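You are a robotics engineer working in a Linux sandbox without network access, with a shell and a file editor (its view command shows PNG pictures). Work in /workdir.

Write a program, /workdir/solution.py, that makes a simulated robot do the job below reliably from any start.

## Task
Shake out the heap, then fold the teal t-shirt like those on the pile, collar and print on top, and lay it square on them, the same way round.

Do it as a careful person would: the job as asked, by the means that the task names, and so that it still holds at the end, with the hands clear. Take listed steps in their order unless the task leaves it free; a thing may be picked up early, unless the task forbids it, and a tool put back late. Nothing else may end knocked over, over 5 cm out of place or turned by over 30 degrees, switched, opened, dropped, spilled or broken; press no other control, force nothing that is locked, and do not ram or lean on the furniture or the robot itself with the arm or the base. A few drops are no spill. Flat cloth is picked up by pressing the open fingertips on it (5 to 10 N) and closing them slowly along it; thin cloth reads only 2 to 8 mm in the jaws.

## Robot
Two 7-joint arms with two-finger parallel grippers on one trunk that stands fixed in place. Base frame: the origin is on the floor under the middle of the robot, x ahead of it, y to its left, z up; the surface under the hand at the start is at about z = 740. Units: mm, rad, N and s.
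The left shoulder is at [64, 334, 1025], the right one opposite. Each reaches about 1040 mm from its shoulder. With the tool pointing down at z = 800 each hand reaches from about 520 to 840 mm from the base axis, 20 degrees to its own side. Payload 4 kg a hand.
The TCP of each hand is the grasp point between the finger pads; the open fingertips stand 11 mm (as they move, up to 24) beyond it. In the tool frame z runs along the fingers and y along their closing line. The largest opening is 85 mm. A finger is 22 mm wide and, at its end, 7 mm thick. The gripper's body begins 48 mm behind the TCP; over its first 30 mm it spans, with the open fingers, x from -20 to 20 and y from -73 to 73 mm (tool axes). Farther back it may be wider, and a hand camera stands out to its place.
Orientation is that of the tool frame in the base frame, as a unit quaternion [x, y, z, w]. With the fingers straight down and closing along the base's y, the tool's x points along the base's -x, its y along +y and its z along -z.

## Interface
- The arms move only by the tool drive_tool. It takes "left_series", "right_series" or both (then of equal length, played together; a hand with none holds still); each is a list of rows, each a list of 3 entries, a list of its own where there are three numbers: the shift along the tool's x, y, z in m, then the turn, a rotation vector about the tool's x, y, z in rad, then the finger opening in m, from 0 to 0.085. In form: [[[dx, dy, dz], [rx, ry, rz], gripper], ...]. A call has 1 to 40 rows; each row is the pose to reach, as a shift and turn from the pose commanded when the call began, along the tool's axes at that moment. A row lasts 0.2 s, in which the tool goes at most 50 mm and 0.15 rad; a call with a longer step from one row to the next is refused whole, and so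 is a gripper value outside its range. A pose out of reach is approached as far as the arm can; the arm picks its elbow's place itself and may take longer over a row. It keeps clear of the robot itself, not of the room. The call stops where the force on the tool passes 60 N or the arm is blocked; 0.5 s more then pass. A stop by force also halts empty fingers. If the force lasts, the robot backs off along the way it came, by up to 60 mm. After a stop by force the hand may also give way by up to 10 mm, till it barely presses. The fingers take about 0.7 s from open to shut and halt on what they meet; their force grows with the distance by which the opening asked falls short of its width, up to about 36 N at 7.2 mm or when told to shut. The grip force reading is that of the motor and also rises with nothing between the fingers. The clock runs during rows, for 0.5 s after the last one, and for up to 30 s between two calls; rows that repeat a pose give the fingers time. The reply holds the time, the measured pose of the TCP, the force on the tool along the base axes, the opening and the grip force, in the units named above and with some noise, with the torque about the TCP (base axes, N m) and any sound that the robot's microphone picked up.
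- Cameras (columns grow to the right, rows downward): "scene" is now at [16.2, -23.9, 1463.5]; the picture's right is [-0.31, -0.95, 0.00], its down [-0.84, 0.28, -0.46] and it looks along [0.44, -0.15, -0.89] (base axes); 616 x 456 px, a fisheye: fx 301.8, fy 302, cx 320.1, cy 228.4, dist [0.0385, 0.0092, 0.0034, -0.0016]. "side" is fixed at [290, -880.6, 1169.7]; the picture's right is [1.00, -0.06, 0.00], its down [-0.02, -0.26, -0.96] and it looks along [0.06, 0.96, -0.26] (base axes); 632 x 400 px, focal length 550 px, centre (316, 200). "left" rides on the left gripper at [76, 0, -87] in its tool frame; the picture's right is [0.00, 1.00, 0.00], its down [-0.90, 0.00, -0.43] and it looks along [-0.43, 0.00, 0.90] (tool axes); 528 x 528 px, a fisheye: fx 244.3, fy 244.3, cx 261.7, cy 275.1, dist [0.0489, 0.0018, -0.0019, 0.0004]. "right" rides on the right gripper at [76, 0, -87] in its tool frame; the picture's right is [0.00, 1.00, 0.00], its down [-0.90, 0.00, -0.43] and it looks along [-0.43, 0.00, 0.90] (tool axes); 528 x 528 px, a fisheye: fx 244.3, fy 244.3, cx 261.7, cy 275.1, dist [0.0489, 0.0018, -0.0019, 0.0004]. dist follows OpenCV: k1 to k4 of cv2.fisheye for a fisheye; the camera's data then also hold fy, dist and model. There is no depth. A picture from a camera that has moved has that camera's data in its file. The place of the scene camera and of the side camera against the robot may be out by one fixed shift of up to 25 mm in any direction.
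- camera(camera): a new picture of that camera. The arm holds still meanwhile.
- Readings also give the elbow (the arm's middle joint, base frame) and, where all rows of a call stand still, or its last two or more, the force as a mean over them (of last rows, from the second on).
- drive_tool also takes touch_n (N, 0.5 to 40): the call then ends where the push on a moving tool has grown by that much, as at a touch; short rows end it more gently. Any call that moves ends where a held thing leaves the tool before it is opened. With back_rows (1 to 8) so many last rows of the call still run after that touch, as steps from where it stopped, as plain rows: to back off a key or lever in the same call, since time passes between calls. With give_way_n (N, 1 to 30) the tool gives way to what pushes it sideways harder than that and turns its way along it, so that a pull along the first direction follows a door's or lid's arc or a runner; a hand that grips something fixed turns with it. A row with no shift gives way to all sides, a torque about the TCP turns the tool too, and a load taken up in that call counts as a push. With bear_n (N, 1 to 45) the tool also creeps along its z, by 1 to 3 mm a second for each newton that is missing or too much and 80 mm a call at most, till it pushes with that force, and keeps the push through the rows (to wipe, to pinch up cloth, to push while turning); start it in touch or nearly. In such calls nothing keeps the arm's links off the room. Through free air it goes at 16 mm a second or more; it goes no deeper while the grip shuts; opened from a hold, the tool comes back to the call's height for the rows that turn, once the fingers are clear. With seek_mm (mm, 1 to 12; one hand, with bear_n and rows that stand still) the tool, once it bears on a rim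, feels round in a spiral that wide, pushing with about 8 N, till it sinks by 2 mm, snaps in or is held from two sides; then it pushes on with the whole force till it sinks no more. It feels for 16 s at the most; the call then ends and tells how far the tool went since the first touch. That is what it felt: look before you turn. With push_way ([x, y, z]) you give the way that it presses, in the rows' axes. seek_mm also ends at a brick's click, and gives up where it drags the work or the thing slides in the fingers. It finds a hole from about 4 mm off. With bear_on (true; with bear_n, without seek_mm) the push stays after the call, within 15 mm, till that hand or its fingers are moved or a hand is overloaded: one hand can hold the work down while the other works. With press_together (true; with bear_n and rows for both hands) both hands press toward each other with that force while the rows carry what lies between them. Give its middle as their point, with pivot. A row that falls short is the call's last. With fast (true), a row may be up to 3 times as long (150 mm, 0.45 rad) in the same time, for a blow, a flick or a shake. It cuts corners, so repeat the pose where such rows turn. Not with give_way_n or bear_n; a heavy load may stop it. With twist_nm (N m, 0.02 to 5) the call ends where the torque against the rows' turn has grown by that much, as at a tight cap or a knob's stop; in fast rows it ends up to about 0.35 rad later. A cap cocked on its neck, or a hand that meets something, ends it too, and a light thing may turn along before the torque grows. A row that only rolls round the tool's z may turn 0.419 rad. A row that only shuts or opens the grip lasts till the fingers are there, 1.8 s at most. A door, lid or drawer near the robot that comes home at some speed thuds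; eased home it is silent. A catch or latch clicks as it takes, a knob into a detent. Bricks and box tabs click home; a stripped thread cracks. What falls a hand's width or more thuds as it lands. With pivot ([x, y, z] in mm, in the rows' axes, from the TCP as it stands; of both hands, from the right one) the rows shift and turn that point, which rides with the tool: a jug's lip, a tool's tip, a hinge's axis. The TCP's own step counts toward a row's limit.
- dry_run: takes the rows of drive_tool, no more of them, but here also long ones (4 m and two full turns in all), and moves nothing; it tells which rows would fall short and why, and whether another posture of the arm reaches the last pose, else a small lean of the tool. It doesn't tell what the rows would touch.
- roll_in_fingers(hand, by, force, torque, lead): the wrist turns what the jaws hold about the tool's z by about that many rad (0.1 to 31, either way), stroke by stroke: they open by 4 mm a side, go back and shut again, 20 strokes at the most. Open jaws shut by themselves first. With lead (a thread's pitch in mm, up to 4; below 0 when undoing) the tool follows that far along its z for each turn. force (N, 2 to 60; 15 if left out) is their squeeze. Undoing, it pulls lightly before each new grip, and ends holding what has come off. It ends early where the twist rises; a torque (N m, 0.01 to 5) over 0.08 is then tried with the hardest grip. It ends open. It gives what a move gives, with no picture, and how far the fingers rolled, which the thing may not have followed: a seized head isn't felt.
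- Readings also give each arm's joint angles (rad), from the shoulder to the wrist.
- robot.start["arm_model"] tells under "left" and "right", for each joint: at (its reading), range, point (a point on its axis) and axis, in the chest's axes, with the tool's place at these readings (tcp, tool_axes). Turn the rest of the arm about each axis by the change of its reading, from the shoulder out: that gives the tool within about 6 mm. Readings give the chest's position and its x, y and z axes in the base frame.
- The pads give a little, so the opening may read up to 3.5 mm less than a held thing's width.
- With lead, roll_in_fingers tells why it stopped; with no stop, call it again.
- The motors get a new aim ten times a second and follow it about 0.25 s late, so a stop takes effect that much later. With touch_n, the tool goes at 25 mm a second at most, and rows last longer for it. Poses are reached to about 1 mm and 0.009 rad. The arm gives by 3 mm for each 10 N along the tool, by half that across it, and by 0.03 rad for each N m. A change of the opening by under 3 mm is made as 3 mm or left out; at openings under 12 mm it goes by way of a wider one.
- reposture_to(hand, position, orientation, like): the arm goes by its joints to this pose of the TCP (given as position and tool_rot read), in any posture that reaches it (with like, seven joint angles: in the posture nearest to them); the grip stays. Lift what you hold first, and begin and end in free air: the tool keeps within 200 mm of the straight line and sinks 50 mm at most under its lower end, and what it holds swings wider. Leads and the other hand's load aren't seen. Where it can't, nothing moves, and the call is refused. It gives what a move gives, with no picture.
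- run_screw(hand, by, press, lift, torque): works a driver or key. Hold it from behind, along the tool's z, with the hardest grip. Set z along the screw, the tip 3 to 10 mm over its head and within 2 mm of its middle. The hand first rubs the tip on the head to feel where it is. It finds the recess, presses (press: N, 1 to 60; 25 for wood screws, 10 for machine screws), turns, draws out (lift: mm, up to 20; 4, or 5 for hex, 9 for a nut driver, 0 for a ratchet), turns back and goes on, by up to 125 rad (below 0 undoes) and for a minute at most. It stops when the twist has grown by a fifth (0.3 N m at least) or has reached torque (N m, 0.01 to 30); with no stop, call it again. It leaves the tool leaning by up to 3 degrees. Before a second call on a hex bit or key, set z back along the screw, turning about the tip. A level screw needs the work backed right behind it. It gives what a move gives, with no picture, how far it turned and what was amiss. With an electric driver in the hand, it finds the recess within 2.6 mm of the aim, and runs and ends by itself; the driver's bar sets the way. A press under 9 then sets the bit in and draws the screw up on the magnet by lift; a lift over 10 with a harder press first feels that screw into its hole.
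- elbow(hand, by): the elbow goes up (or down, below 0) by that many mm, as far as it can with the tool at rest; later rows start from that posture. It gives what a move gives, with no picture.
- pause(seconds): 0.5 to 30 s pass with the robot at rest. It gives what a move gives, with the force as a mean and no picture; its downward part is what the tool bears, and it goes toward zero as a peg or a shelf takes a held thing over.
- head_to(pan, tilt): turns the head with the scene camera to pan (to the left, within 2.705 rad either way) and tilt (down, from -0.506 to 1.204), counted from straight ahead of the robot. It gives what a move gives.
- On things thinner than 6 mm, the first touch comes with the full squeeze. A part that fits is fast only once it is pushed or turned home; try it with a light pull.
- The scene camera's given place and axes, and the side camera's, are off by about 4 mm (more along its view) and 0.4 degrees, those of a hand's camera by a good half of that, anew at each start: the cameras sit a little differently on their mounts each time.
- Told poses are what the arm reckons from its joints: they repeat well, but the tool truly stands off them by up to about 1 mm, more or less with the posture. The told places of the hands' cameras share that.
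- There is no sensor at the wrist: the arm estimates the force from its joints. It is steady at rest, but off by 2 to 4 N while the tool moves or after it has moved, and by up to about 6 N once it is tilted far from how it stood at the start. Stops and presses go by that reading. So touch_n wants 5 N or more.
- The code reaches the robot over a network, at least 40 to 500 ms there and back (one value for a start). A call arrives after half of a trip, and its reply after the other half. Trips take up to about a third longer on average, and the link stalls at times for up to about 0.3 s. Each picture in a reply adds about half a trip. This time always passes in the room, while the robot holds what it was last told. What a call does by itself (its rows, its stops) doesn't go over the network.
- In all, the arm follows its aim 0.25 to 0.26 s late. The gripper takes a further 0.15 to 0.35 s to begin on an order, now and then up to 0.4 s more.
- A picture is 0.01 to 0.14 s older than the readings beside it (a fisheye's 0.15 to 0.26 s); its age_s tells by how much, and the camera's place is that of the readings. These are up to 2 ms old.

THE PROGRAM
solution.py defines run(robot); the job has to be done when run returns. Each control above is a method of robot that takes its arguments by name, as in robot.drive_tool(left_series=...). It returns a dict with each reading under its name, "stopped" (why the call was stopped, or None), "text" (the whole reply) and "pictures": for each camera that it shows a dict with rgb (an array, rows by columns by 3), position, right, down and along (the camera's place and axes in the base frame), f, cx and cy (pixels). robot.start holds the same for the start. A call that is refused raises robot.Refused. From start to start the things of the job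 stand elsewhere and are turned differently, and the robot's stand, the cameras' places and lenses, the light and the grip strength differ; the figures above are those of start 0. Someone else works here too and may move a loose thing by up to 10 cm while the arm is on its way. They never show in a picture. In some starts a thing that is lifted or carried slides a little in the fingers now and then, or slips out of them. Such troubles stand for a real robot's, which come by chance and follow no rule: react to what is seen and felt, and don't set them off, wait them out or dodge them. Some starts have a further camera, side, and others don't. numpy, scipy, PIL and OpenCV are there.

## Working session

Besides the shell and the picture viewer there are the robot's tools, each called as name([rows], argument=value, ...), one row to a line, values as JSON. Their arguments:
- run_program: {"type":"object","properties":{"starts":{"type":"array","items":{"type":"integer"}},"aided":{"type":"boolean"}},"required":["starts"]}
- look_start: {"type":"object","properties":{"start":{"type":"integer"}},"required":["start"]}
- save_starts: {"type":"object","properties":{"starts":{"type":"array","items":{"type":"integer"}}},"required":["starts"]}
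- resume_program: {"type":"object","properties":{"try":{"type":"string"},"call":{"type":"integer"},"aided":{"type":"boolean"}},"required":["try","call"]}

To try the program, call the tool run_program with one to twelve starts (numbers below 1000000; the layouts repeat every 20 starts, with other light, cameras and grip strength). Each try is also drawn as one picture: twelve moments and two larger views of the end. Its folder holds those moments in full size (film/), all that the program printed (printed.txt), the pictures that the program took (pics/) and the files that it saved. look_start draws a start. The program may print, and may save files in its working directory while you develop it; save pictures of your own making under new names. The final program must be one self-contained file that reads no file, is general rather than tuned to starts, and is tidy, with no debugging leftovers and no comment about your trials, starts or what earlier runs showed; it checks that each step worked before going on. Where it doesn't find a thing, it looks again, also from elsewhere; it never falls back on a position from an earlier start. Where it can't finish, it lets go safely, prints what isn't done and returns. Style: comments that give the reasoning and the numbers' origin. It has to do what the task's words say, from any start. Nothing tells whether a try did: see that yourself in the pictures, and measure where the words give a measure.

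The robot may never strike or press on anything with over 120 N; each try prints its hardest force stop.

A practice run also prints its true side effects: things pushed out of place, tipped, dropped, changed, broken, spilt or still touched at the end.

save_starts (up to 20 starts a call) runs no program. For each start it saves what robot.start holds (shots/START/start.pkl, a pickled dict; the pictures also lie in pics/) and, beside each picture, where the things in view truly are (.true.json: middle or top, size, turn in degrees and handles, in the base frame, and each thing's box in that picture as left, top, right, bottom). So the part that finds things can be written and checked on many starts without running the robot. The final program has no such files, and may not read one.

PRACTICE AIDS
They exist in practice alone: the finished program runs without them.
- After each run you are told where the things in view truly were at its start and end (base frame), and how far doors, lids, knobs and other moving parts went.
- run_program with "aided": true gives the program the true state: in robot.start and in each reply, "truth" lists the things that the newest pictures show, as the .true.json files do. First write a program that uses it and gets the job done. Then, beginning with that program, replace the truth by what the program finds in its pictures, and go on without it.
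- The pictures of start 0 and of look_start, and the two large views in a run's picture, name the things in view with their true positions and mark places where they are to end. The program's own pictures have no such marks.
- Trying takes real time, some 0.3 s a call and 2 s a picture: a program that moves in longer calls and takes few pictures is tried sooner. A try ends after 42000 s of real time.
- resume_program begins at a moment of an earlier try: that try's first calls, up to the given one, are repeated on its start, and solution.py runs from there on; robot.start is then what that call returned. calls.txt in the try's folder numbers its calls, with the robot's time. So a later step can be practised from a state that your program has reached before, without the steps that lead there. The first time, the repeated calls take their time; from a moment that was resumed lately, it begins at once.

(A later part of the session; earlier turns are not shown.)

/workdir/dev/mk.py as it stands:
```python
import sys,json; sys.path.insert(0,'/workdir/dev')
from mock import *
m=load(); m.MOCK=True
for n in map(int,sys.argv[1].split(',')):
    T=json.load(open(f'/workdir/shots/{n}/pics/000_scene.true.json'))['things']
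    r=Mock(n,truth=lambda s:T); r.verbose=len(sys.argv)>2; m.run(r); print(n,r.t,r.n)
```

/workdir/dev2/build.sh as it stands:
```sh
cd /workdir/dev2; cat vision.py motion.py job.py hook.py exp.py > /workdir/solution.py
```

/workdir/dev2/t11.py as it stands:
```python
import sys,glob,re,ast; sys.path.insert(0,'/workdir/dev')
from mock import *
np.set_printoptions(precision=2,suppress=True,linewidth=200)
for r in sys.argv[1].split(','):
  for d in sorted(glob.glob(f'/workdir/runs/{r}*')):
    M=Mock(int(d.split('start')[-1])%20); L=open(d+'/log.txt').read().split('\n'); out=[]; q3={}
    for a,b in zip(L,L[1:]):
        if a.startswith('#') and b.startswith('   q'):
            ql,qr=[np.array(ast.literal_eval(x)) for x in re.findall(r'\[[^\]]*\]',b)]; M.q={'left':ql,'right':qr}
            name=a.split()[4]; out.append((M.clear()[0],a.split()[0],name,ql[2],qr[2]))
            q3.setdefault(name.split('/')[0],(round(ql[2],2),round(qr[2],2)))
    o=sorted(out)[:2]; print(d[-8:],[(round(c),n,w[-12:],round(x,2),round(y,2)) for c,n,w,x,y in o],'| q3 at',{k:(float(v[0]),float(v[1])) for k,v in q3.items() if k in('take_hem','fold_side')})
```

```bash
cd /workdir/dev2; cat vision.py; cat prof.py; cat t10.py; ls /workdir/runs | tail -15
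```

```text
"""Shakes out a t-shirt, folds it and lays it on the pile of folded ones.

Shaking out: gravity finds the corners. The shirt is hung up by a loose end,
then by two corners, by both sleeves and by the hem, shaken each time, and so
comes down flat beside the pile, face up and with the collar away.

Folding: it stays face up. Lifted along a line, the part beyond that line hangs
down, and it is tucked under as the line is put back. So go both sides, and then,
on the way to the pile, the lower half.

Each step is checked by the jaws' opening or a picture; after a failed one the
shirt is laid down and shaken out anew.
"""
import re
from contextlib import suppress

import cv2
import numpy as np
from scipy import ndimage
from scipy.spatial.transform import Rotation

# ---------------------------------------------------------------- measures
# Lengths are in mm and angles in degrees unless a name says otherwise.
TABLE = 740.0                    # height of the table top, from the task
TABLE_FRONT, TABLE_LEFT = 185.0, 175.0   # x and y of its edges, as the cameras show them
PILE_TOP = 779.0                 # two folded shirts of about 20 each

# The shirt, measured from above. t runs from the line through the two neck
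# points down to the hem, s sideways from the middle of the collar.
LENGTH, HALF_BODY = 690.0, 238.0
FOLDED_LENGTH, HALF_FOLDED = 362.0, 141.0
PRINT_TOP = 160.0
SHOULDER = [(30, 0), (22, 45), (0, 72), (18, 88), (45, 160), (72, 205)]
SLEEVE = [(160, 355), (282, 288), (278, 238)]


class Trouble(Exception):
    """A step did not give what the next one needs."""


# ---------------------------------------------------------------- geometry
def unit(v):
    return np.asarray(v, float) / np.linalg.norm(v)


def heading(v):
    return np.degrees(np.arctan2(v[1], v[0]))


def towards(angle):
    return np.array([np.cos(np.radians(angle)), np.sin(np.radians(angle))])


def wrap(angle):
    return (angle + 180) % 360 - 180


class Frame:
    """Where a face-up shirt lies: the point between its neck points and the
    heading from hem to collar. s counts to the left of that heading."""

    def __init__(self, origin, angle):
        self.origin, self.angle = np.array(origin, float), float(angle)
        self.up, self.left = towards(angle), towards(angle + 90)

    def at(self, t, s):
        return (self.origin - np.asarray(t, float)[..., None] * self.up
                + np.asarray(s, float)[..., None] * self.left)

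    def local(self, points):
        d = np.asarray(points)[..., :2] - self.origin
        return -d @ self.up, d @ self.left


def outline(left=None, right=None, length=LENGTH):
    """The shirt's outline in (t, s); a side given a width is folded there."""
    def half(width):
        if width is None:
            return SHOULDER + SLEEVE + [(length, HALF_BODY)]
        t, s = zip(*SHOULDER)
        return ([p for p in SHOULDER if p[1] < width]
                + [(np.interp(width, s, t), width), (length, width)])
    return np.array(half(left) + [(t, -s) for t, s in half(right)[:0:-1]], float)


def rim(polygon, step=6):
    """Evenly spaced points on an outline, and the outward normal at each."""
    points, normals = [], []
    for a, b in zip(polygon, np.roll(polygon, -1, 0)):
        n = max(1, round(np.linalg.norm(b - a) / step))
        points.append(a + (b - a) * ((np.arange(n) + 0.5) / n)[:, None])
        normals.append(np.tile(unit([a[1] - b[1], b[0] - a[0]]), (n, 1)))
    return np.vstack(points), np.vstack(normals)


# ------------------------------------------------------------------ vision
CELL = 2.0                       # maps of the table have cells of this size
CORNER = np.array([150.0, -1100.0])
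GRID = np.stack(np.meshgrid(np.arange(CORNER[0], 1000, CELL),
                            np.arange(CORNER[1], 260, CELL), indexing='ij'), -1)


def project(picture, points):
    """Pixels of base-frame points in a fisheye picture (OpenCV's model)."""
    d = np.asarray(points, float) - picture['position']
    x, y, z = d @ picture['right'], d @ picture['down'], d @ picture['along']
    r = np.hypot(x, y)
    theta = np.arctan2(r, z)
    scale = theta * np.polyval([*picture['dist'][::-1], 1], theta ** 2) / np.maximum(r, 1e-9)
    return np.stack([picture['cx'] + picture['f'] * x * scale,
                     picture['cy'] + picture['fy'] * y * scale], -1).astype(np.float32)


def sample(image, pixels):
    return cv2.remap(image, pixels[..., 0], pixels[..., 1], cv2.INTER_LINEAR, borderValue=-1)


def tealness(picture):
    """+1 on the cloth, -1 elsewhere. Teal has far less red than green (0.3 and
    more on this scale) whatever the brightness; the grey room, which is at 0,
    takes out the camera's colour cast."""
    rgb = cv2.GaussianBlur(picture['rgb'].astype(np.float32), (0, 0), 0.7)
    red, green = rgb[..., 0], rgb[..., 1]
    grey = (red > 70) & (green < 240) & (abs(green - red) < 0.2 * green)
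    if grey.sum() > 500:
        red = red * np.median(green[grey] / red[grey])
    return np.clip(((green - red) / (green + red + 16) - 0.17) / 0.05, -1, 1)


def plan(pictures, z=TABLE + 4, pile=None):
    """Map of the plane at height z: +1 cloth, -1 bare, 0 not seen. Each cell
    comes from the steepest view. The pile, if given, counts as not seen."""
    points = np.dstack([GRID, np.full(GRID.shape[:2], z)])
    result = np.zeros(GRID.shape[:2], np.float32)
    best = np.zeros(GRID.shape[:2])
    for picture in pictures:
        pixels = project(picture, points)
        across, down = pixels[..., 0] - picture['cx'], pixels[..., 1] - picture['cy']
        rows, columns = picture['rgb'].shape[:2]
        rays = points - picture['position']
        steep = -rays[..., 2] / np.linalg.norm(rays, axis=2)
        if rows == columns:
            # A hand camera: its image circle, less the rows with the fingers.
            steep *= (np.hypot(across, down) < 250) & (down < 38)
        else:
            steep *= (np.hypot(across, down) < 290) & (abs(down) < rows / 2 - 8)
        if pile is not None:
            # Its foot and its top; the lower shirt juts out at the collar.
            for height in (z, PILE_TOP):
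                t, s = pile.local(picture['position']
                                  + rays * (height - picture['position'][2]) / rays[..., 2:])
                steep *= ~((t > -26) & (t < FOLDED_LENGTH + 8) & (abs(s) < HALF_FOLDED + 12))
        better = steep > best
        result[better] = sample(tealness(picture), pixels)[better]
        best[better] = steep[better]
    return result


def read(chart, points):
    return ndimage.map_coordinates(chart, np.moveaxis((points - CORNER) / CELL, -1, 0), order=1)


def disc(radius):
    n = 2 * round(radius / CELL) + 1
    return cv2.getStructuringElement(cv2.MORPH_ELLIPSE, (n, n))


def largest(mask):
    """The largest connected patch, with the print's holes filled."""
    labels, count = ndimage.label(mask)
    if count == 0:
        return mask
    return ndimage.binary_fill_holes(labels == 1 + np.bincount(labels[labels > 0] - 1).argmax())


def cloth_in(chart):
    """The loose shirt in a map; opening by 4 drops slivers of the pile."""
    cloth = largest(cv2.morphologyEx((chart > 0).astype(np.uint8), cv2.MORPH_OPEN, disc(4)) > 0)
    if cloth.sum() * CELL ** 2 < 120 ** 2:
        raise Trouble('the shirt is not in view')
    return cloth


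def fit(chart, points, normals, frame,
        stages=((20, 80, 16), (8, 18, 4), (3, 6, 1.2), (2, 2, 0.4))):
    """Lays an outline on a map, coarse to fine; a stage gives the blur and how
    far to shift and turn. The score is the mean step from cloth to bare across
    the outline: 1.3 for a perfect match, 0 for none."""
    middle = points.mean(0)
    for blur, shift, turn in stages:
        blurred = cv2.GaussianBlur(chart, (0, 0), blur / CELL)
        shifts = np.stack(np.meshgrid(*[np.linspace(-shift, shift, 11)] * 2), -1).reshape(-1, 1, 2)
        options = []
        for angle in frame.angle + np.linspace(-turn, turn, 9 if turn else 1):
            turned = Frame(Frame(frame.at(*middle), angle).at(*-middle), angle)
            scores = (read(blurred, turned.at(*(points - normals * blur).T) + shifts)
                      - read(blurred, turned.at(*(points + normals * blur).T) + shifts)).mean(1)
            options.append((scores.max(), Frame(turned.origin + shifts[scores.argmax(), 0], angle)))
        score, frame = max(options, key=lambda option: option[0])
    return frame, score


def search_pile(chart):
    """The place in the whole map that is most like a folded shirt."""
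    cloth = ndimage.binary_fill_holes(chart > 0)
    coarse = np.where(cloth, 1, -1).astype(np.float32)[::4, ::4]
    offsets = np.stack(np.meshgrid(*[np.arange(-36, 37) * 4 * CELL] * 2, indexing='ij'), -1)
    options = []
    for angle in range(-90, 90, 6):
        t, s = Frame([0, 0], angle).local(offsets)
        beyond = np.maximum(abs(t) - FOLDED_LENGTH / 2, abs(s) - HALF_FOLDED)
        kernel = np.where(beyond < 0, 1, np.where(beyond < 45, -1, 0)).astype(np.float32)
        scores = cv2.filter2D(coarse, -1, kernel / abs(kernel).sum(), borderType=cv2.BORDER_REPLICATE)
        options.append((scores.max(), GRID[::4, ::4].reshape(-1, 2)[scores.argmax()], angle))
    score, middle, angle = max(options, key=lambda option: option[0])
    if score < 0.5:
        raise Trouble('the pile is not in view')
    # The print, which makes holes in the teal, is on the collar's half.
    t, s = Frame(middle, angle).local(GRID[cloth & (chart < 0)])
    t = t[(abs(t) < FOLDED_LENGTH / 2 - 20) & (abs(s) < HALF_FOLDED - 20)]
    if len(t) and np.median(t) > 0:
        angle = wrap(angle + 180)
    return Frame(middle + towards(angle) * FOLDED_LENGTH / 2, angle)


def corner_of(cloth, tip, inset=20):
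    """Where to pinch a corner, and the direction in which it points."""
    points = GRID[cloth]
    outward = unit(tip - points[np.linalg.norm(points - tip, axis=1) < 60].mean(0))
    return tip - inset * outward, outward


def extreme(cloth, direction):
    points = GRID[cloth]
    reach = points @ unit(direction)
    return points[reach > reach.max() - 2].mean(0)


def loose_end(cloth, usable):
    """The usable tip that sticks out farthest from the bulk, which is what a
    disc of over half the shirt's width can sweep. As a rule that is a sleeve."""
    depth = ndimage.distance_transform_edt(cloth)
    out = ndimage.distance_transform_edt(depth < 0.62 * depth.max()) * (cloth & usable)
    tip = GRID.reshape(-1, 2)[out.argmax()]
    return GRID[(out > out.max() - 2) & (np.linalg.norm(GRID - tip, axis=2) < 25)].mean(0)


def print_on(chart, frame):
    """The white print on the chest, as the t of its top, the s of its middle
    and its width; None if there is no such patch. It covers about 45 cm2."""
    t, s = np.meshgrid(np.arange(110, 260, CELL), np.arange(-112, 113, CELL), indexing='ij')
    white = read(chart, frame.at(t, s)) < 0
    if not 1500 < white.sum() * CELL ** 2 < 9000:
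        return None
    right, left = np.percentile(s[white], [2, 98])
    return np.percentile(t[white], 10), (left + right) / 2, left - right
import sys,glob,pickle,re,ast,numpy as np
exec(open('vision.py').read()); exec(open('motion.py').read()); exec(open('job.py').read())
np.set_printoptions(precision=0,suppress=True,linewidth=220)
for r in sys.argv[1].split(','):
  for d in sorted(glob.glob(f'/workdir/runs/{r}_*')):
    var=C=None; pile=None; last=None
    for l in open(d+'/log.txt'):
        if l.startswith('variant'): nv=l.split(' ',2)[2].strip(); var=nv
        if l.startswith('PILE'):
            m=re.match(r'PILE \[\s*(\S+)\s+(\S+)\s*\] (\S+)',l); pile=Frame([float(m[1]),float(m[2])],float(m[3]))
        if l.startswith('LAY C'):
            a=re.findall(r'\[([^\]]*)\]',l); C=[np.array(x.split(),float) for x in a[1:3]]
        m=re.match(r'#(\d+) pic right inspect',l)
        if m: last=glob.glob(f'{d}/p{int(m[1]):03d}_*')[0]
        if l.startswith('END'):
            n,c,tag,pic,T,P=pickle.load(open(last,'rb'))
            L=Lay(plan([pic],PILE_TOP+14),pile)
            t,s=pile.local(np.array(T['corners'],float)); k=t>200
            le=np.array([L.edge(1,a,a+30) for a in (60,130,200)]); ri=np.array([L.edge(-1,a,a+30) for a in (60,130,200)])
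            print(d[-2:],var,'| strip L',C[0][[0,3,5]],'R',C[1][[0,3,5]],'| final L',le,round(s[k].max()),'R',ri,round(-s[k].min()),'| flare',round(le[0]+ri[0]-C[0][0]-C[1][0]),'fold',round(np.ptp(s[k])-C[0][3]-C[1][3]),'t',t[k],'col',round(L.end(0,-1)),'pr',np.array(L.print),T['top_z'])
import sys,glob,pickle,re,numpy as np
exec(open('vision.py').read()); exec(open('motion.py').read()); exec(open('job.py').read())
for r in sys.argv[1].split(','):
  for d in sorted(glob.glob(f'/workdir/runs/{r}_*')):
    for l in open(d+'/log.txt'):
        if l.startswith('PILE'):
            m=re.match(r'PILE \[\s*(\S+)\s+(\S+)\s*\] (\S+)',l); pile=Frame([float(m[1]),float(m[2])],float(m[3]))
        m=re.match(r'#(\d+) pic right inspect',l)
        if m:
            pic=pickle.load(open(glob.glob(f'{d}/p{int(m[1]):03d}_*')[0],'rb'))[3]
            L=Lay(plan([pic],PILE_TOP+14),pile)
            print(d[-11:],[(L.edge(s,0,362,98),round(L.edge(s,0,362,98)-L.edge(s,40,340))) for s in (1,-1)],L.end(0))
017_start89
017_start90
017_start91
018_start100
018_start103
018_start105
018_start111
018_start92
018_start93
018_start94
018_start95
018_start96
018_start97
018_start98
018_start99
```

```bash
cd /workdir/dev2; sh build.sh; python3 prof.py 018 2>&1 | tail -12; python3 t10.py 018 | tail; (time python3 mk.py 11,12 nominal) 2>&1 | tail -8
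```

```text
11 ('redo',) | strip L [135. 139. 133.] R [145. 141. 153.] | final L [147. 139. 135.] 136 R [149. 153. 147.] 135 | flare 16 fold -9 t [362. 362.] col 29 pr [162.  -1. 151.] 839.0
92 ('redo',) | strip L [147. 145. 147.] R [135. 137. 151.] | final L [141. 150. 145.] 139 R [149. 147. 145.] 140 | flare 8 fold -2 t [360. 357.] col 27 pr [162.  -9. 170.] 819.0
93 ('redo',) | strip L [125. 125. 125.] R [157. 155. 157.] | final L [137. 137. 139.] 140 R [151. 143. 137.] 136 | flare 6 fold -4 t [359. 363.] col 19 pr [156.   3. 178.] 822.0
99 ('slip', 'lay_by_sleeves/shake', 1, ('left', 'right')) | strip L [135. 133. 137.] R [145. 149. 157.] | final L [155. 151. 149.] 131 R [143. 143. 139.] 134 | flare 18 fold -17 t [365. 357.] col 27 pr [150.   4. 180.] 821.0
18_start111 [(np.float64(149.0), 14), (np.float64(155.0), 8)] 373.0
018_start92 [(np.float64(151.0), 8), (np.float64(149.0), 4)] 373.0
018_start93 [(np.float64(141.0), 4), (np.float64(155.0), 18)] 375.0
018_start99 [(np.float64(155.0), 6), (np.float64(143.0), 2)] 373.0
11 198 100 checks 15
== layout 12 nominal
done at attempt 1
12 192 99 checks 15

real	0m8.055s
user	0m8.179s
sys	0m0.076s
```

run_program(starts=[112,113,114,115,116,117,118,119,120,123,125,131], aided=true)

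```text
start 112: the program ran to its end; ended at 736 s after 314 calls; force stops 0; side effects: none; picture: runs/019_start112/film.png
truly, at the start (base frame, mm): teal t-shirt middle [393.0, -157.0, 784.0], its own corners (two of the hem, then the upper outer ends) [[487.0, -149.0, 744.0], [383.0, -176.0, 742.0], [474.0, -32.0, 752.0], [462.0, -217.0, 741.0]], the middle of its top edge [284.0, -126.0, 745.0], 12% lying open; folded teal t-shirt middle [419.0, -476.0, 769.0], turned -93.0 degrees; folded teal t-shirt middle [433.0, -478.0, 749.0], turned -94.0 degrees
truly, at the end (base frame, mm): teal t-shirt middle [532.0, -56.0, 746.0], its own corners (two of the hem, then the upper outer ends) [[603.0, -360.0, 742.0], [313.0, -322.0, 769.0], [265.0, 165.0, 741.0], [894.0, -31.0, 741.0]], the middle of its top edge [607.0, 193.0, 714.0], 78% lying open; second light switch rocker middle [986.0, -13.0, 1193.0], turned to 7.0 degrees (shut -7.0, open 7.0); light switch rocker middle [986.0, 14.0, 1193.0], turned to 7.0 degrees (shut -7.0, open 7.0)
truly, parts that move: door lever turns from 0 (shut) to 40 (open) degrees: -0 at the start, -0 to -0 on the way, -0 at the end; light switch rocker turns from -7 (shut) to 7 (open) degrees: 7 at the start, 7 to 7 on the way, 7 at the end; second light switch rocker turns from -7 (shut) to 7 (open) degrees: 7 at the start, 7 to 7 on the way, 7 at the end
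trouble laying on the pile forced
trouble folding stopped in row 4 (right hand): the arm was blocked; the commanded pose is now the measured one
trouble shaking out the right arm fell short
trouble shaking out the shirt does not lie flat

start 113: the program ran to its end; ended at 560 s after 222 calls; force stops 0; side effects: none; picture: runs/019_start113/film.png
truly, at the start (base frame, mm): teal t-shirt middle [393.0, -157.0, 784.0], its own corners (two of the hem, then the upper outer ends) [[487.0, -149.0, 744.0], [383.0, -176.0, 742.0], [474.0, -32.0, 752.0], [462.0, -217.0, 741.0]], the middle of its top edge [284.0, -126.0, 745.0], 12% lying open; folded teal t-shirt middle [420.0, -507.0, 769.0], turned -82.0 degrees; folded teal t-shirt middle [431.0, -495.0, 749.0], turned -83.0 degrees
truly, at the end (base frame, mm): teal t-shirt middle [395.0, -515.0, 793.0], its own corners (two of the hem, then the upper outer ends) [[540.0, -433.0, 784.0], [510.0, -553.0, 793.0], [481.0, -484.0, 799.0], [475.0, -494.0, 792.0]], the middle of its top edge [579.0, -489.0, 781.0], 28% lying open; folded teal t-shirt middle [419.0, -507.0, 769.0], turned -82.0 degrees; folded teal t-shirt middle [431.0, -495.0, 749.0], turned -83.0 degrees
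truly, parts that move: light switch rocker turns from -7 (shut) to 7 (open) degrees: 7 at the start, 7 to 7 on the way, 7 at the end; second light switch rocker turns from -7 (shut) to 7 (open) degrees: 7 at the start, 7 to 7 on the way, 7 at the end; door lever turns from 0 (shut) to 40 (open) degrees: -0 at the start, -0 to -0 on the way, -0 at the end
trouble laying on the pile forced
done at attempt 2

start 114: the program ran to its end; ended at 469 s after 208 calls; force stops 0; side effects: none; picture: runs/019_start114/film.png
truly, at the start (base frame, mm): teal t-shirt middle [393.0, -157.0, 784.0], its own corners (two of the hem, then the upper outer ends) [[487.0, -149.0, 744.0], [383.0, -176.0, 742.0], [474.0, -32.0, 752.0], [462.0, -217.0, 741.0]], the middle of its top edge [284.0, -126.0, 745.0], 12% lying open; folded teal t-shirt middle [441.0, -590.0, 769.0], turned -85.0 degrees; folded teal t-shirt middle [453.0, -582.0, 749.0], turned -86.0 degrees; light switch rocker middle [986.0, 14.0, 1193.0], turned to 7.0 degrees (shut -7.0, open 7.0); second light switch rocker middle [986.0, -13.0, 1193.0], turned to 7.0 degrees (shut -7.0, open 7.0)
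truly, at the end (base frame, mm): teal t-shirt middle [419.0, -589.0, 795.0], its own corners (two of the hem, then the upper outer ends) [[526.0, -513.0, 796.0], [538.0, -662.0, 787.0], [520.0, -597.0, 802.0], [509.0, -580.0, 789.0]], the middle of its top edge [607.0, -574.0, 781.0], 30% lying open; folded teal t-shirt middle [441.0, -590.0, 769.0], turned -85.0 degrees; folded teal t-shirt middle [453.0, -582.0, 749.0], turned -86.0 degrees
truly, parts that move: light switch rocker turns from -7 (shut) to 7 (open) degrees: 7 at the start, 7 to 7 on the way, 7 at the end; second light switch rocker turns from -7 (shut) to 7 (open) degrees: 7 at the start, 7 to 7 on the way, 7 at the end; door lever turns from 0 (shut) to 40 (open) degrees: -0 at the start, -0 to -0 on the way, -0 at the end
trouble folding forced as strip
done at attempt 2

start 115: the program ran to its end; ended at 470 s after 208 calls; force stops 0; side effects: none; picture: runs/019_start115/film.png
truly, at the start (base frame, mm): teal t-shirt middle [393.0, -157.0, 784.0], its own corners (two of the hem, then the upper outer ends) [[487.0, -149.0, 744.0], [383.0, -176.0, 742.0], [474.0, -32.0, 752.0], [462.0, -217.0, 741.0]], the middle of its top edge [284.0, -126.0, 745.0], 12% lying open; folded teal t-shirt middle [403.0, -558.0, 769.0], turned -91.0 degrees; folded teal t-shirt middle [417.0, -558.0, 749.0], turned -92.0 degrees
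truly, at the end (base frame, mm): teal t-shirt middle [376.0, -559.0, 794.0], its own corners (two of the hem, then the upper outer ends) [[497.0, -483.0, 794.0], [466.0, -605.0, 786.0], [461.0, -578.0, 800.0], [462.0, -556.0, 790.0]], the middle of its top edge [563.0, -575.0, 781.0], 30% lying open; folded teal t-shirt middle [403.0, -558.0, 769.0], turned -91.0 degrees; folded teal t-shirt middle [417.0, -558.0, 749.0], turned -92.0 degrees
truly, parts that move: light switch rocker turns from -7 (shut) to 7 (open) degrees: 7 at the start, 7 to 7 on the way, 7 at the end; second light switch rocker turns from -7 (shut) to 7 (open) degrees: 7 at the start, 7 to 7 on the way, 7 at the end; door lever turns from 0 (shut) to 40 (open) degrees: -0 at the start, -0 to -0 on the way, -0 at the end
trouble folding forced as strip
done at attempt 2

start 116: the program ran to its end; ended at 686 s after 289 calls; force stops 0; side effects: none; picture: runs/019_start116/film.png
truly, at the start (base frame, mm): teal t-shirt middle [393.0, -157.0, 784.0], its own corners (two of the hem, then the upper outer ends) [[487.0, -149.0, 744.0], [383.0, -176.0, 742.0], [474.0, -32.0, 752.0], [462.0, -217.0, 741.0]], the middle of its top edge [284.0, -126.0, 745.0], 12% lying open; folded teal t-shirt middle [427.0, -560.0, 769.0], turned -83.0 degrees; folded teal t-shirt middle [439.0, -548.0, 749.0], turned -84.0 degrees
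truly, at the end (base frame, mm): teal t-shirt middle [399.0, -564.0, 794.0], its own corners (two of the hem, then the upper outer ends) [[515.0, -498.0, 792.0], [508.0, -599.0, 790.0], [484.0, -583.0, 786.0], [464.0, -560.0, 793.0]], the middle of its top edge [587.0, -550.0, 781.0], 30% lying open; folded teal t-shirt middle [427.0, -560.0, 769.0], turned -83.0 degrees; folded teal t-shirt middle [439.0, -548.0, 749.0], turned -84.0 degrees
truly, parts that move: light switch rocker turns from -7 (shut) to 7 (open) degrees: 7 at the start, 7 to 7 on the way, 7 at the end; second light switch rocker turns from -7 (shut) to 7 (open) degrees: 7 at the start, 7 to 7 on the way, 7 at the end; door lever turns from 0 (shut) to 40 (open) degrees: -0 at the start, -0 to -0 on the way, -0 at the end
trouble folding forced when flat
trouble shaking out stopped in row 9 (right hand): the held thing left the tool; the commanded pose is now the measured one
trouble shaking out the shirt lies face down
done at attempt 4

start 117: the program ran to its end; ended at 399 s after 159 calls; force stops 0; side effects: none; picture: runs/019_start117/film.png
truly, at the start (base frame, mm): teal t-shirt middle [377.0, -112.0, 784.0], its own corners (two of the hem, then the upper outer ends) [[283.0, -120.0, 744.0], [387.0, -94.0, 742.0], [297.0, -238.0, 752.0], [308.0, -53.0, 741.0]], the middle of its top edge [486.0, -144.0, 745.0], 12% lying open; folded teal t-shirt middle [412.0, -510.0, 769.0], turned -85.0 degrees; folded teal t-shirt middle [424.0, -502.0, 749.0], turned -87.0 degrees
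truly, at the end (base frame, mm): teal t-shirt middle [385.0, -510.0, 794.0], its own corners (two of the hem, then the upper outer ends) [[503.0, -387.0, 781.0], [493.0, -585.0, 798.0], [489.0, -549.0, 804.0], [485.0, -492.0, 785.0]], the middle of its top edge [576.0, -498.0, 781.0], 31% lying open; folded teal t-shirt middle [412.0, -510.0, 769.0], turned -85.0 degrees; folded teal t-shirt middle [424.0, -502.0, 749.0], turned -87.0 degrees
truly, parts that move: light switch rocker turns from -7 (shut) to 7 (open) degrees: 7 at the start, 7 to 7 on the way, 7 at the end; second light switch rocker turns from -7 (shut) to 7 (open) degrees: 7 at the start, 7 to 7 on the way, 7 at the end; door lever turns from 0 (shut) to 40 (open) degrees: -0 at the start, -0 to -0 on the way, -0 at the end
trouble shaking out the left hand is empty
done at attempt 2

start 118: the program ran to its end; ended at 530 s after 238 calls; force stops 0; side effects: none; picture: runs/019_start118/film.png
truly, at the start (base frame, mm): teal t-shirt middle [393.0, -157.0, 784.0], its own corners (two of the hem, then the upper outer ends) [[487.0, -149.0, 744.0], [383.0, -176.0, 742.0], [474.0, -32.0, 752.0], [462.0, -217.0, 741.0]], the middle of its top edge [284.0, -126.0, 745.0], 12% lying open; folded teal t-shirt middle [410.0, -636.0, 769.0], turned -83.0 degrees; folded teal t-shirt middle [422.0, -625.0, 749.0], turned -84.0 degrees
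truly, at the end (base frame, mm): teal t-shirt middle [386.0, -642.0, 794.0], its own corners (two of the hem, then the upper outer ends) [[508.0, -585.0, 796.0], [512.0, -719.0, 787.0], [489.0, -675.0, 794.0], [468.0, -648.0, 788.0]], the middle of its top edge [573.0, -618.0, 781.0], 30% lying open; folded teal t-shirt middle [410.0, -636.0, 769.0], turned -83.0 degrees; folded teal t-shirt middle [422.0, -625.0, 749.0], turned -84.0 degrees
truly, parts that move: light switch rocker turns from -7 (shut) to 7 (open) degrees: 7 at the start, 7 to 7 on the way, 7 at the end; second light switch rocker turns from -7 (shut) to 7 (open) degrees: 7 at the start, 7 to 7 on the way, 7 at the end; door lever turns from 0 (shut) to 40 (open) degrees: -0 at the start, -0 to -0 on the way, -0 at the end
trouble shaking out the right hand is empty
trouble shaking out the shirt lies face down
done at attempt 3

start 119: the program ran to its end; ended at 375 s after 166 calls; force stops 0; side effects: none; picture: runs/019_start119/film.png
truly, at the start (base frame, mm): teal t-shirt middle [393.0, -157.0, 784.0], its own corners (two of the hem, then the upper outer ends) [[487.0, -149.0, 744.0], [383.0, -176.0, 742.0], [474.0, -32.0, 752.0], [462.0, -217.0, 741.0]], the middle of its top edge [284.0, -126.0, 745.0], 12% lying open; folded teal t-shirt middle [420.0, -560.0, 769.0], turned -99.0 degrees; folded teal t-shirt middle [433.0, -563.0, 749.0], turned -101.0 degrees
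truly, at the end (base frame, mm): teal t-shirt middle [392.0, -550.0, 795.0], its own corners (two of the hem, then the upper outer ends) [[526.0, -519.0, 784.0], [480.0, -604.0, 784.0], [486.0, -592.0, 804.0], [482.0, -547.0, 785.0]], the middle of its top edge [578.0, -581.0, 781.0], 29% lying open; folded teal t-shirt middle [420.0, -560.0, 769.0], turned -99.0 degrees; folded teal t-shirt middle [433.0, -563.0, 749.0], turned -101.0 degrees
truly, parts that move: door lever turns from 0 (shut) to 40 (open) degrees: -0 at the start, -0 to -0 on the way, -0 at the end; light switch rocker turns from -7 (shut) to 7 (open) degrees: 7 at the start, 7 to 7 on the way, 7 at the end; second light switch rocker turns from -7 (shut) to 7 (open) degrees: 7 at the start, 7 to 7 on the way, 7 at the end
trouble shaking out the left hand is empty
done at attempt 2

start 120: the program ran to its end; ended at 522 s after 226 calls; force stops 0; side effects: none; picture: runs/019_start120/film.png
truly, at the start (base frame, mm): teal t-shirt middle [393.0, -157.0, 784.0], its own corners (two of the hem, then the upper outer ends) [[487.0, -149.0, 744.0], [383.0, -176.0, 742.0], [474.0, -32.0, 752.0], [462.0, -217.0, 741.0]], the middle of its top edge [284.0, -126.0, 745.0], 12% lying open; folded teal t-shirt middle [406.0, -609.0, 769.0], turned -89.0 degrees; folded teal t-shirt middle [420.0, -606.0, 749.0], turned -90.0 degrees
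truly, at the end (base frame, mm): teal t-shirt middle [382.0, -610.0, 793.0], its own corners (two of the hem, then the upper outer ends) [[495.0, -549.0, 791.0], [479.0, -682.0, 784.0], [484.0, -635.0, 796.0], [473.0, -600.0, 804.0]], the middle of its top edge [571.0, -605.0, 781.0], 30% lying open; folded teal t-shirt middle [406.0, -609.0, 769.0], turned -89.0 degrees; folded teal t-shirt middle [420.0, -606.0, 749.0], turned -90.0 degrees
truly, parts that move: light switch rocker turns from -7 (shut) to 7 (open) degrees: 7 at the start, 7 to 7 on the way, 7 at the end; second light switch rocker turns from -7 (shut) to 7 (open) degrees: 7 at the start, 7 to 7 on the way, 7 at the end; door lever turns from 0 (shut) to 40 (open) degrees: -0 at the start, -0 to -0 on the way, -0 at the end
trouble laying on the pile the left hand is empty
done at attempt 2

start 123: the program ran to its end; ended at 466 s after 212 calls; force stops 0; side effects: none; picture: runs/019_start123/film.png
truly, at the start (base frame, mm): teal t-shirt middle [377.0, -112.0, 784.0], its own corners (two of the hem, then the upper outer ends) [[283.0, -120.0, 744.0], [387.0, -94.0, 742.0], [297.0, -238.0, 752.0], [308.0, -53.0, 741.0]], the middle of its top edge [486.0, -144.0, 745.0], 12% lying open; folded teal t-shirt middle [421.0, -587.0, 769.0], turned -96.0 degrees; folded teal t-shirt middle [435.0, -593.0, 749.0], turned -98.0 degrees
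truly, at the end (base frame, mm): teal t-shirt middle [400.0, -580.0, 793.0], its own corners (two of the hem, then the upper outer ends) [[544.0, -535.0, 786.0], [493.0, -689.0, 794.0], [498.0, -596.0, 802.0], [509.0, -583.0, 790.0]], the middle of its top edge [584.0, -584.0, 781.0], 29% lying open; folded teal t-shirt middle [421.0, -587.0, 769.0], turned -96.0 degrees; folded teal t-shirt middle [435.0, -593.0, 749.0], turned -98.0 degrees
truly, parts that move: second light switch rocker turns from -7 (shut) to 7 (open) degrees: 7 at the start, 7 to 7 on the way, 7 at the end; light switch rocker turns from -7 (shut) to 7 (open) degrees: 7 at the start, 7 to 7 on the way, 7 at the end; door lever turns from 0 (shut) to 40 (open) degrees: -0 at the start, -0 to -0 on the way, -0 at the end
trouble shaking out the right hand is empty
trouble shaking out the shirt lies face down
done at attempt 3

start 125: the program ran to its end; ended at 375 s after 162 calls; force stops 0; side effects: none; picture: runs/019_start125/film.png
truly, at the start (base frame, mm): teal t-shirt middle [393.0, -157.0, 784.0], its own corners (two of the hem, then the upper outer ends) [[487.0, -149.0, 744.0], [383.0, -176.0, 742.0], [474.0, -32.0, 752.0], [462.0, -217.0, 741.0]], the middle of its top edge [284.0, -126.0, 745.0], 12% lying open; folded teal t-shirt middle [406.0, -501.0, 769.0], turned -84.0 degrees; folded teal t-shirt middle [418.0, -492.0, 749.0], turned -86.0 degrees
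truly, at the end (base frame, mm): teal t-shirt middle [384.0, -510.0, 792.0], its own corners (two of the hem, then the upper outer ends) [[512.0, -440.0, 790.0], [499.0, -622.0, 789.0], [462.0, -479.0, 795.0], [476.0, -495.0, 784.0]], the middle of its top edge [575.0, -516.0, 781.0], 30% lying open; folded teal t-shirt middle [406.0, -501.0, 769.0], turned -84.0 degrees; folded teal t-shirt middle [418.0, -492.0, 749.0], turned -86.0 degrees
truly, parts that move: second light switch rocker turns from -7 (shut) to 7 (open) degrees: 7 at the start, 7 to 7 on the way, 7 at the end; light switch rocker turns from -7 (shut) to 7 (open) degrees: 7 at the start, 7 to 7 on the way, 7 at the end; door lever turns from 0 (shut) to 40 (open) degrees: -0 at the start, -0 to -0 on the way, -0 at the end
trouble shaking out the right hand is empty
done at attempt 2

start 131: the program ran to its end; ended at 503 s after 224 calls; force stops 0; side effects: none; picture: runs/019_start131/film.png
truly, at the start (base frame, mm): teal t-shirt middle [393.0, -157.0, 784.0], its own corners (two of the hem, then the upper outer ends) [[487.0, -149.0, 744.0], [383.0, -176.0, 742.0], [474.0, -32.0, 752.0], [462.0, -217.0, 741.0]], the middle of its top edge [284.0, -126.0, 745.0], 12% lying open; folded teal t-shirt middle [439.0, -627.0, 769.0], turned -105.0 degrees; folded teal t-shirt middle [450.0, -624.0, 749.0], turned -107.0 degrees
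truly, at the end (base frame, mm): teal t-shirt middle [418.0, -615.0, 794.0], its own corners (two of the hem, then the upper outer ends) [[555.0, -576.0, 790.0], [494.0, -717.0, 800.0], [508.0, -675.0, 804.0], [513.0, -629.0, 787.0]], the middle of its top edge [603.0, -656.0, 781.0], 30% lying open; folded teal t-shirt middle [439.0, -627.0, 769.0], turned -105.0 degrees; folded teal t-shirt middle [450.0, -624.0, 749.0], turned -107.0 degrees
truly, parts that move: door lever turns from 0 (shut) to 40 (open) degrees: -0 at the start, -0 to -0 on the way, -0 at the end; light switch rocker turns from -7 (shut) to 7 (open) degrees: 7 at the start, 7 to 7 on the way, 7 at the end; second light switch rocker turns from -7 (shut) to 7 (open) degrees: 7 at the start, 7 to 7 on the way, 7 at the end
trouble laying on the pile forced
done at attempt 2
```

```bash
cd /workdir/runs; for d in 019_start112 019_start116 019_start118 019_start123; do echo == $d; grep -E "^(variant|TROUBLE|SPAN|NECK|EASE|BY |SLIP|LAY A|DONE|VERDICT|   TEXT)" $d/log.txt | cut -c1-260; done; grep -h ELBOW 019_start113/log.txt | cut -c1-400
```

```text
== 019_start112
variant 12 ('redo',)
SPAN 733 left 264
BY SLEEVES left
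EASE 4
EASE 11
LAY A [915.8 -77.5] 0.8 True l [229. 267. 241. 245. 243. 235.] r [235. 257. 231. 233. 233. 227.] end [671. 669. 667.] print [160.  -1. 166.]
   TEXT ['left hand out of reach, approached as far as the arm can: row 1']
   TEXT ['right hand out of reach, approached as far as the arm can: row 1']
VERDICT None
TROUBLE laying on the pile forced 236.3
NECK (-1, 781.0)
SPAN 709 left 192
SPAN 770 right 310
BY SLEEVES right
EASE 0
EASE 4
LAY A [924.  -40.1] 1.7 True l [223. 237. 239. 241. 241. 243.] r [219. 309. 237. 239. 239. 241.] end [671. 673. 677.] print [164.    0.5 171. ]
   TEXT ['left hand out of reach, approached as far as the arm can: row 1']
   TEXT ['right hand out of reach, approached as far as the arm can: row 1']
   TEXT ['stopped in row 4 (right hand): the arm was blocked; the commanded pose is now the measured one']
TROUBLE folding stopped in row 4 (right hand): the arm was blocked; the commanded pose is now the measured one 452.3
   TEXT ['left hand out of reach, approached as far as the arm can: row 1 (row 1: the arm would meet the other arm; short by 40.0 mm and 0.0 rad)']
   TEXT ['stopped (left hand): the arm was blocked (arm near the other arm); the commanded pose is now the measured one']
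NECK (-1, 740.0)
   TEXT ['left hand out of reach, approached as far as the arm can: row 4 (row 4: the arm would meet the other arm; short by 30.0 mm and 0.279 rad)']
TROUBLE shaking out the right arm fell short 473.9
SPAN 670 left 112
SPAN 688 right 244
BY SLEEVES right
EASE 29
EASE 0
LAY A [924.9 -68.5] 1.5 False l [107. 247. 263. 265. 263. 263.] r [ 35.  59. 255. 247. 237. 229.] end [589. 623. 649.] print [118.  -80.8  62.4]
EASE 0
LAY A [923.4 -17. ] 0.1 False l [ 67. 185. 197. 213. 201. 203.] r [ 73.  97. 315. 309. 303. 295.] end [657. 619. 639.] print None
TROUBLE shaking out the shirt does not lie flat 735.3
== 019_start116
variant 16 ('flat',)
SPAN 739 left 284
BY SLEEVES left
EASE 6
EASE 3
LAY A [ 915.3 -105.4] 1.0 True l [215. 295. 249. 245. 247. 247.] r [233. 281. 229. 231. 229. 231.] end [663. 663. 667.] print [162.   7. 170.]
TROUBLE folding forced when flat 139.4
NECK (-1, 740.0)
   TEXT ['stopped in row 9 (right hand): the held thing left the tool; the commanded pose is now the measured one']
TROUBLE shaking out stopped in row 9 (right hand): the held thing left the tool; the commanded pose is now the measured one 181.9
SPAN 646 right 132
SPAN 652 right 354
BY SLEEVES right
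EASE 2
EASE 0
LAY A [929.7 -92.2] 1.0 True l [233. 295. 235. 231. 233. 235.] r [225. 301. 243. 245. 245. 243.] end [681. 681. 681.] print None
TROUBLE shaking out the shirt lies face down 403.2
NECK (1, 740.0)
SPAN 720 right 192
SPAN 707 left 332
BY SLEEVES left
EASE 0
EASE 0
LAY A [ 924.9 -123.4] -1.1 True l [233. 295. 243. 239. 239. 241.] r [239. 309. 239. 239. 239. 237.] end [673. 671. 667.] print [158.   2. 172.]
   TEXT ['left hand out of reach, approached as far as the arm can: row 1']
   TEXT ['right hand out of reach, approached as far as the arm can: row 1']
VERDICT None
DONE 3 684.9
== 019_start118
variant 18 ('slip', 'lay_by_hem/shake', 1, ('right',))
SPAN 733 left 266
BY SLEEVES left
EASE 1
SLIP ('right',)
TROUBLE shaking out the right hand is empty 118.0
SPAN 674 right 334
BY SLEEVES right
EASE 0
EASE 0
LAY A [ 886.2 -133.7] -0.8 True l [233. 291. 241. 239. 237. 241.] r [235. 299. 247. 251. 253. 253.] end [643. 643. 641.] print None
TROUBLE shaking out the shirt lies face down 251.3
NECK (1, 740.0)
SPAN 713 right 186
SPAN 730 left 344
BY SLEEVES left
EASE 0
EASE 0
LAY A [ 900.  -106.8] 2.1 True l [229. 295. 247. 247. 247. 247.] r [231. 281. 235. 237. 235. 235.] end [651. 657. 661.] print [166.    4.6 173.1]
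   TEXT ['left hand out of reach, approached as far as the arm can: row 1']
   TEXT ['right hand out of reach, approached as far as the arm can: row 1']
VERDICT None
DONE 2 529.7
== 019_start123
variant 3 ('slip', 'take_lowest', 2, ('right',))
SLIP ('right',)
TROUBLE shaking out the right hand is empty 61.6
SPAN 634 right 252
BY SLEEVES right
EASE 38
EASE 0
LAY A [ 912.5 -133.7] 1.3 True l [223. 281. 233. 239. 239. 243.] r [177. 273. 235. 233. 231. 231.] end [661. 659. 659.] print None
TROUBLE shaking out the shirt lies face down 197.1
NECK (1, 740.0)
SPAN 704 right 130
SPAN 714 left 328
BY SLEEVES left
EASE 0
EASE 0
LAY A [ 918.2 -143.2] -0.6 True l [229. 301. 241. 241. 243. 243.] r [231. 287. 235. 235. 237. 237.] end [671. 665. 661.] print [156.   0. 168.]
   TEXT ['left hand out of reach, approached as far as the arm can: row 1']
   TEXT ['right hand out of reach, approached as far as the arm can: row 1']
VERDICT None
DONE 2 465.7
   ELBOW ['left_elbow: [370.9, 137.0, 1232.9]', 'right_elbow: [152.0, -289.2, 1433.1]']
   ELBOW ['left_elbow: [212.0, 289.0, 1415.1]', 'right_elbow: [365.9, -183.0, 1272.8]']
   ELBOW ['left_elbow: [380.1, 156.0, 1236.0]', 'right_elbow: [153.0, -278.2, 1432.2]']
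   ELBOW ['left_elbow: [213.9, 295.0, 1415.1]', 'right_elbow: [365.9, -199.1, 1282.1]']
```

```bash
cd /workdir/dev2; python3 prof.py 019; python3 t10.py 019 | sed 's/np.float64//g'; python3 t11.py 019
```

```text
12 ('redo',) | strip L [137. 137. 141.] R [139. 141. 151.] | final L [147. 141. 139.] 140 R [143. 145. 141.] 133 | flare 14 fold -5 t [369. 352.] col 25 pr [156.  -3. 174.] 818.0
13 ('redo',) | strip L [125. 125. 123.] R [157. 157. 169.] | final L [151. 149. 142.] 137 R [155. 149. 145.] 132 | flare 24 fold -14 t [353. 365.] col 15 pr [152.  12. 176.] 818.0
13 ('redo',) | strip L [121. 117. 121.] R [157. 153. 159.] | final L [134. 133. 131.] 130 R [149. 147. 137.] 130 | flare 5 fold -10 t [353. 361.] col 25 pr [154.   3. 170.] 819.0
14 ('strip',) | strip L [131. 135. 139.] R [145. 145. 147.] | final L [153. 151. 145.] 134 R [145. 142. 139.] 141 | flare 22 fold -5 t [358. 364.] col 21 pr [156.  -1. 170.] 826.0
15 ('strip',) | strip L [131. 133. 141.] R [145. 147. 147.] | final L [137. 143. 139.] 135 R [145. 139. 137.] 136 | flare 6 fold -9 t [368. 350.] col 25 pr [152.  -6. 172.] 826.0
16 ('flat',) | strip L [141. 147. 157.] R [137. 137. 135.] | final L [145. 145. 141.] 132 R [145. 141. 137.] 127 | flare 12 fold -25 t [361. 368.] col 25 pr [152.  -6. 172.] 819.0
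17 ('slip', 'lay_by_hem/shake', 1, ('left',)) | strip L [131. 135. 141.] R [157. 155. 155.] | final L [153. 151. 146.] 141 R [151. 149. 149.] 137 | flare 16 fold -12 t [359. 363.] col 23 pr [158.   5. 174.] 823.0
18 ('slip', 'lay_by_hem/shake', 1, ('right',)) | strip L [137. 135. 135.] R [145. 147. 153.] | final L [155. 151. 145.] 137 R [145. 149. 145.] 139 | flare 18 fold -6 t [352. 361.] col 17 pr [150.   5. 182.] 823.0
19 ('slip', 'lay_by_sleeves/shake', 1, ('left', 'right')) | strip L [129. 139. 149.] R [141. 137. 141.] | final L [145. 144. 141.] 135 R [133. 131. 129.] 135 | flare 8 fold -6 t [360. 354.] col 29 pr [156.   0. 176.] 827.0
20 ('slip', 'stack', 1, ('left',)) | strip L [137. 139. 151.] R [147. 145. 143.] | final L [147. 149. 143.] 134 R [149. 151. 147.] 140 | flare 12 fold -10 t [358. 365.] col 21 pr [156.  -5. 174.] 819.0
23 ('slip', 'take_lowest', 2, ('right',)) | strip L [127. 125. 129.] R [153. 151. 157.] | final L [143. 151. 145.] 122 R [137. 141. 139.] 134 | flare 0 fold -19 t [357. 365.] col 25 pr [152.   6. 176.] 821.0
25 ('slip', 'take_lowest/shake', 1, ('right',)) | strip L [127. 139. 139.] R [141. 137. 151.] | final L [133. 135. 135.] 141 R [157. 159. 149.] 123 | flare 22 fold -12 t [349. 373.] col 15 pr [146. -13. 170.] 816.0
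31 ('redo',) | strip L [135. 133. 137.] R [141. 135. 147.] | final L [147. 141. 141.] 135 R [129. 135. 131.] 136 | flare 0 fold 3 t [364. 347.] col 29 pr [158.   9. 178.] 827.0
31 ('redo',) | strip L [129. 129. 131.] R [143. 149. 151.] | final L [153. 153. 147.] 131 R [131. 143. 139.] 138 | flare 12 fold -9 t [363. 360.] col 23 pr [156.  14. 176.] 823.0
19_start112 [((147.0), 8), ((145.0), 4)] 377.0
19_start113 [((151.0), 6), ((157.0), 12)] 373.0
19_start113 [((135.0), 4), ((151.0), 12)] 373.0
19_start114 [((153.0), 6), ((145.0), 6)] 375.0
19_start115 [((143.0), 4), ((145.0), 8)] 373.0
19_start116 [((147.0), 6), ((145.0), 8)] 377.0
19_start117 [((155.0), 8), ((151.0), 2)] 373.0
19_start118 [((155.0), 6), ((149.0), 4)] 375.0
19_start119 [((145.0), 4), ((133.0), 2)] 377.0
19_start120 [((149.0), 6), ((153.0), 4)] 375.0
19_start123 [((151.0), 8), ((141.0), 2)] 371.0
19_start125 [((139.0), 4), ((161.0), 10)] 371.0
19_start131 [((147.0), 6), ((137.0), 6)] 371.0
19_start131 [((155.0), 6), ((143.0), 6)] 371.0
start112 [(-2, '#209', 'take_lowest', np.float64(0.2), np.float64(-0.76)), (-1, '#211', '/let_go/park', np.float64(0.19), np.float64(-0.76))] | q3 at {'take_hem': (0.26, -0.08), 'fold_side': (0.26, 0.09)}
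start113 [(13, '#77', 'ld_side/tuck', np.float64(-0.38), np.float64(0.28)), (23, '#78', 'e/tuck/pinch', np.float64(-0.34), np.float64(0.29))] | q3 at {'take_hem': (0.36, -0.08), 'fold_side': (0.23, 0.04)}
start114 [(20, '#183', 'ld_side/tuck', np.float64(-0.4), np.float64(0.25)), (25, '#77', 'ld_side/tuck', np.float64(-0.33), np.float64(0.18))] | q3 at {'take_hem': (0.9, -0.07), 'fold_side': (0.59, -0.05)}
start115 [(11, '#183', 'ld_side/tuck', np.float64(-0.49), np.float64(0.29)), (17, '#77', 'ld_side/tuck', np.float64(-0.28), np.float64(0.29))] | q3 at {'take_hem': (0.52, -0.09), 'fold_side': (0.3, 0.05)}
start116 [(17, '#264', 'ld_side/tuck', np.float64(-0.3), np.float64(0.25)), (22, '#266', 'e/tuck/pinch', np.float64(-0.27), np.float64(0.27))] | q3 at {'take_hem': (0.6, 0.04), 'fold_side': (0.29, 0.94)}
start117 [(5, '#134', 'ld_side/tuck', np.float64(-0.4), np.float64(0.36)), (16, '#136', 'e/tuck/pinch', np.float64(-0.36), np.float64(0.35))] | q3 at {'take_hem': (0.7, -0.16), 'fold_side': (-0.21, 1.12)}
start118 [(10, '#212', 'ld_side/tuck', np.float64(-0.4), np.float64(0.28)), (17, '#214', 'e/tuck/pinch', np.float64(-0.35), np.float64(0.3))] | q3 at {'take_hem': (0.92, -0.06), 'fold_side': (0.37, 0.1)}
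start119 [(15, '#141', 'ld_side/tuck', np.float64(-0.41), np.float64(0.3)), (21, '#143', 'e/tuck/pinch', np.float64(-0.36), np.float64(0.32))] | q3 at {'take_hem': (0.7, 0.66), 'fold_side': (0.33, 0.52)}
start120 [(2, '#200', 'ld_side/tuck', np.float64(-0.39), np.float64(0.34)), (12, '#201', 'e/tuck/pinch', np.float64(-0.35), np.float64(0.34))] | q3 at {'take_hem': (0.83, -0.04), 'fold_side': (0.5, 0.05)}
start123 [(22, '#187', 'ld_side/tuck', np.float64(-0.38), np.float64(0.16)), (24, '#189', 'e/tuck/pinch', np.float64(-0.34), np.float64(0.21))] | q3 at {'take_hem': (-0.06, 1.86), 'fold_side': (0.38, 0.2)}
start125 [(3, '#120', 'ld_side/tuck', np.float64(-0.39), np.float64(0.32)), (12, '#134', 'ld_side/tuck', np.float64(-0.52), np.float64(0.1))] | q3 at {'take_hem': (0.6, 0.65), 'fold_side': (0.28, 0.58)}
start131 [(14, '#77', 'ld_side/tuck', np.float64(-0.4), np.float64(0.28)), (22, '#79', 'e/tuck/pinch', np.float64(-0.36), np.float64(0.3))] | q3 at {'take_hem': (0.9, -0.09), 'fold_side': (0.88, 0.07)}
```

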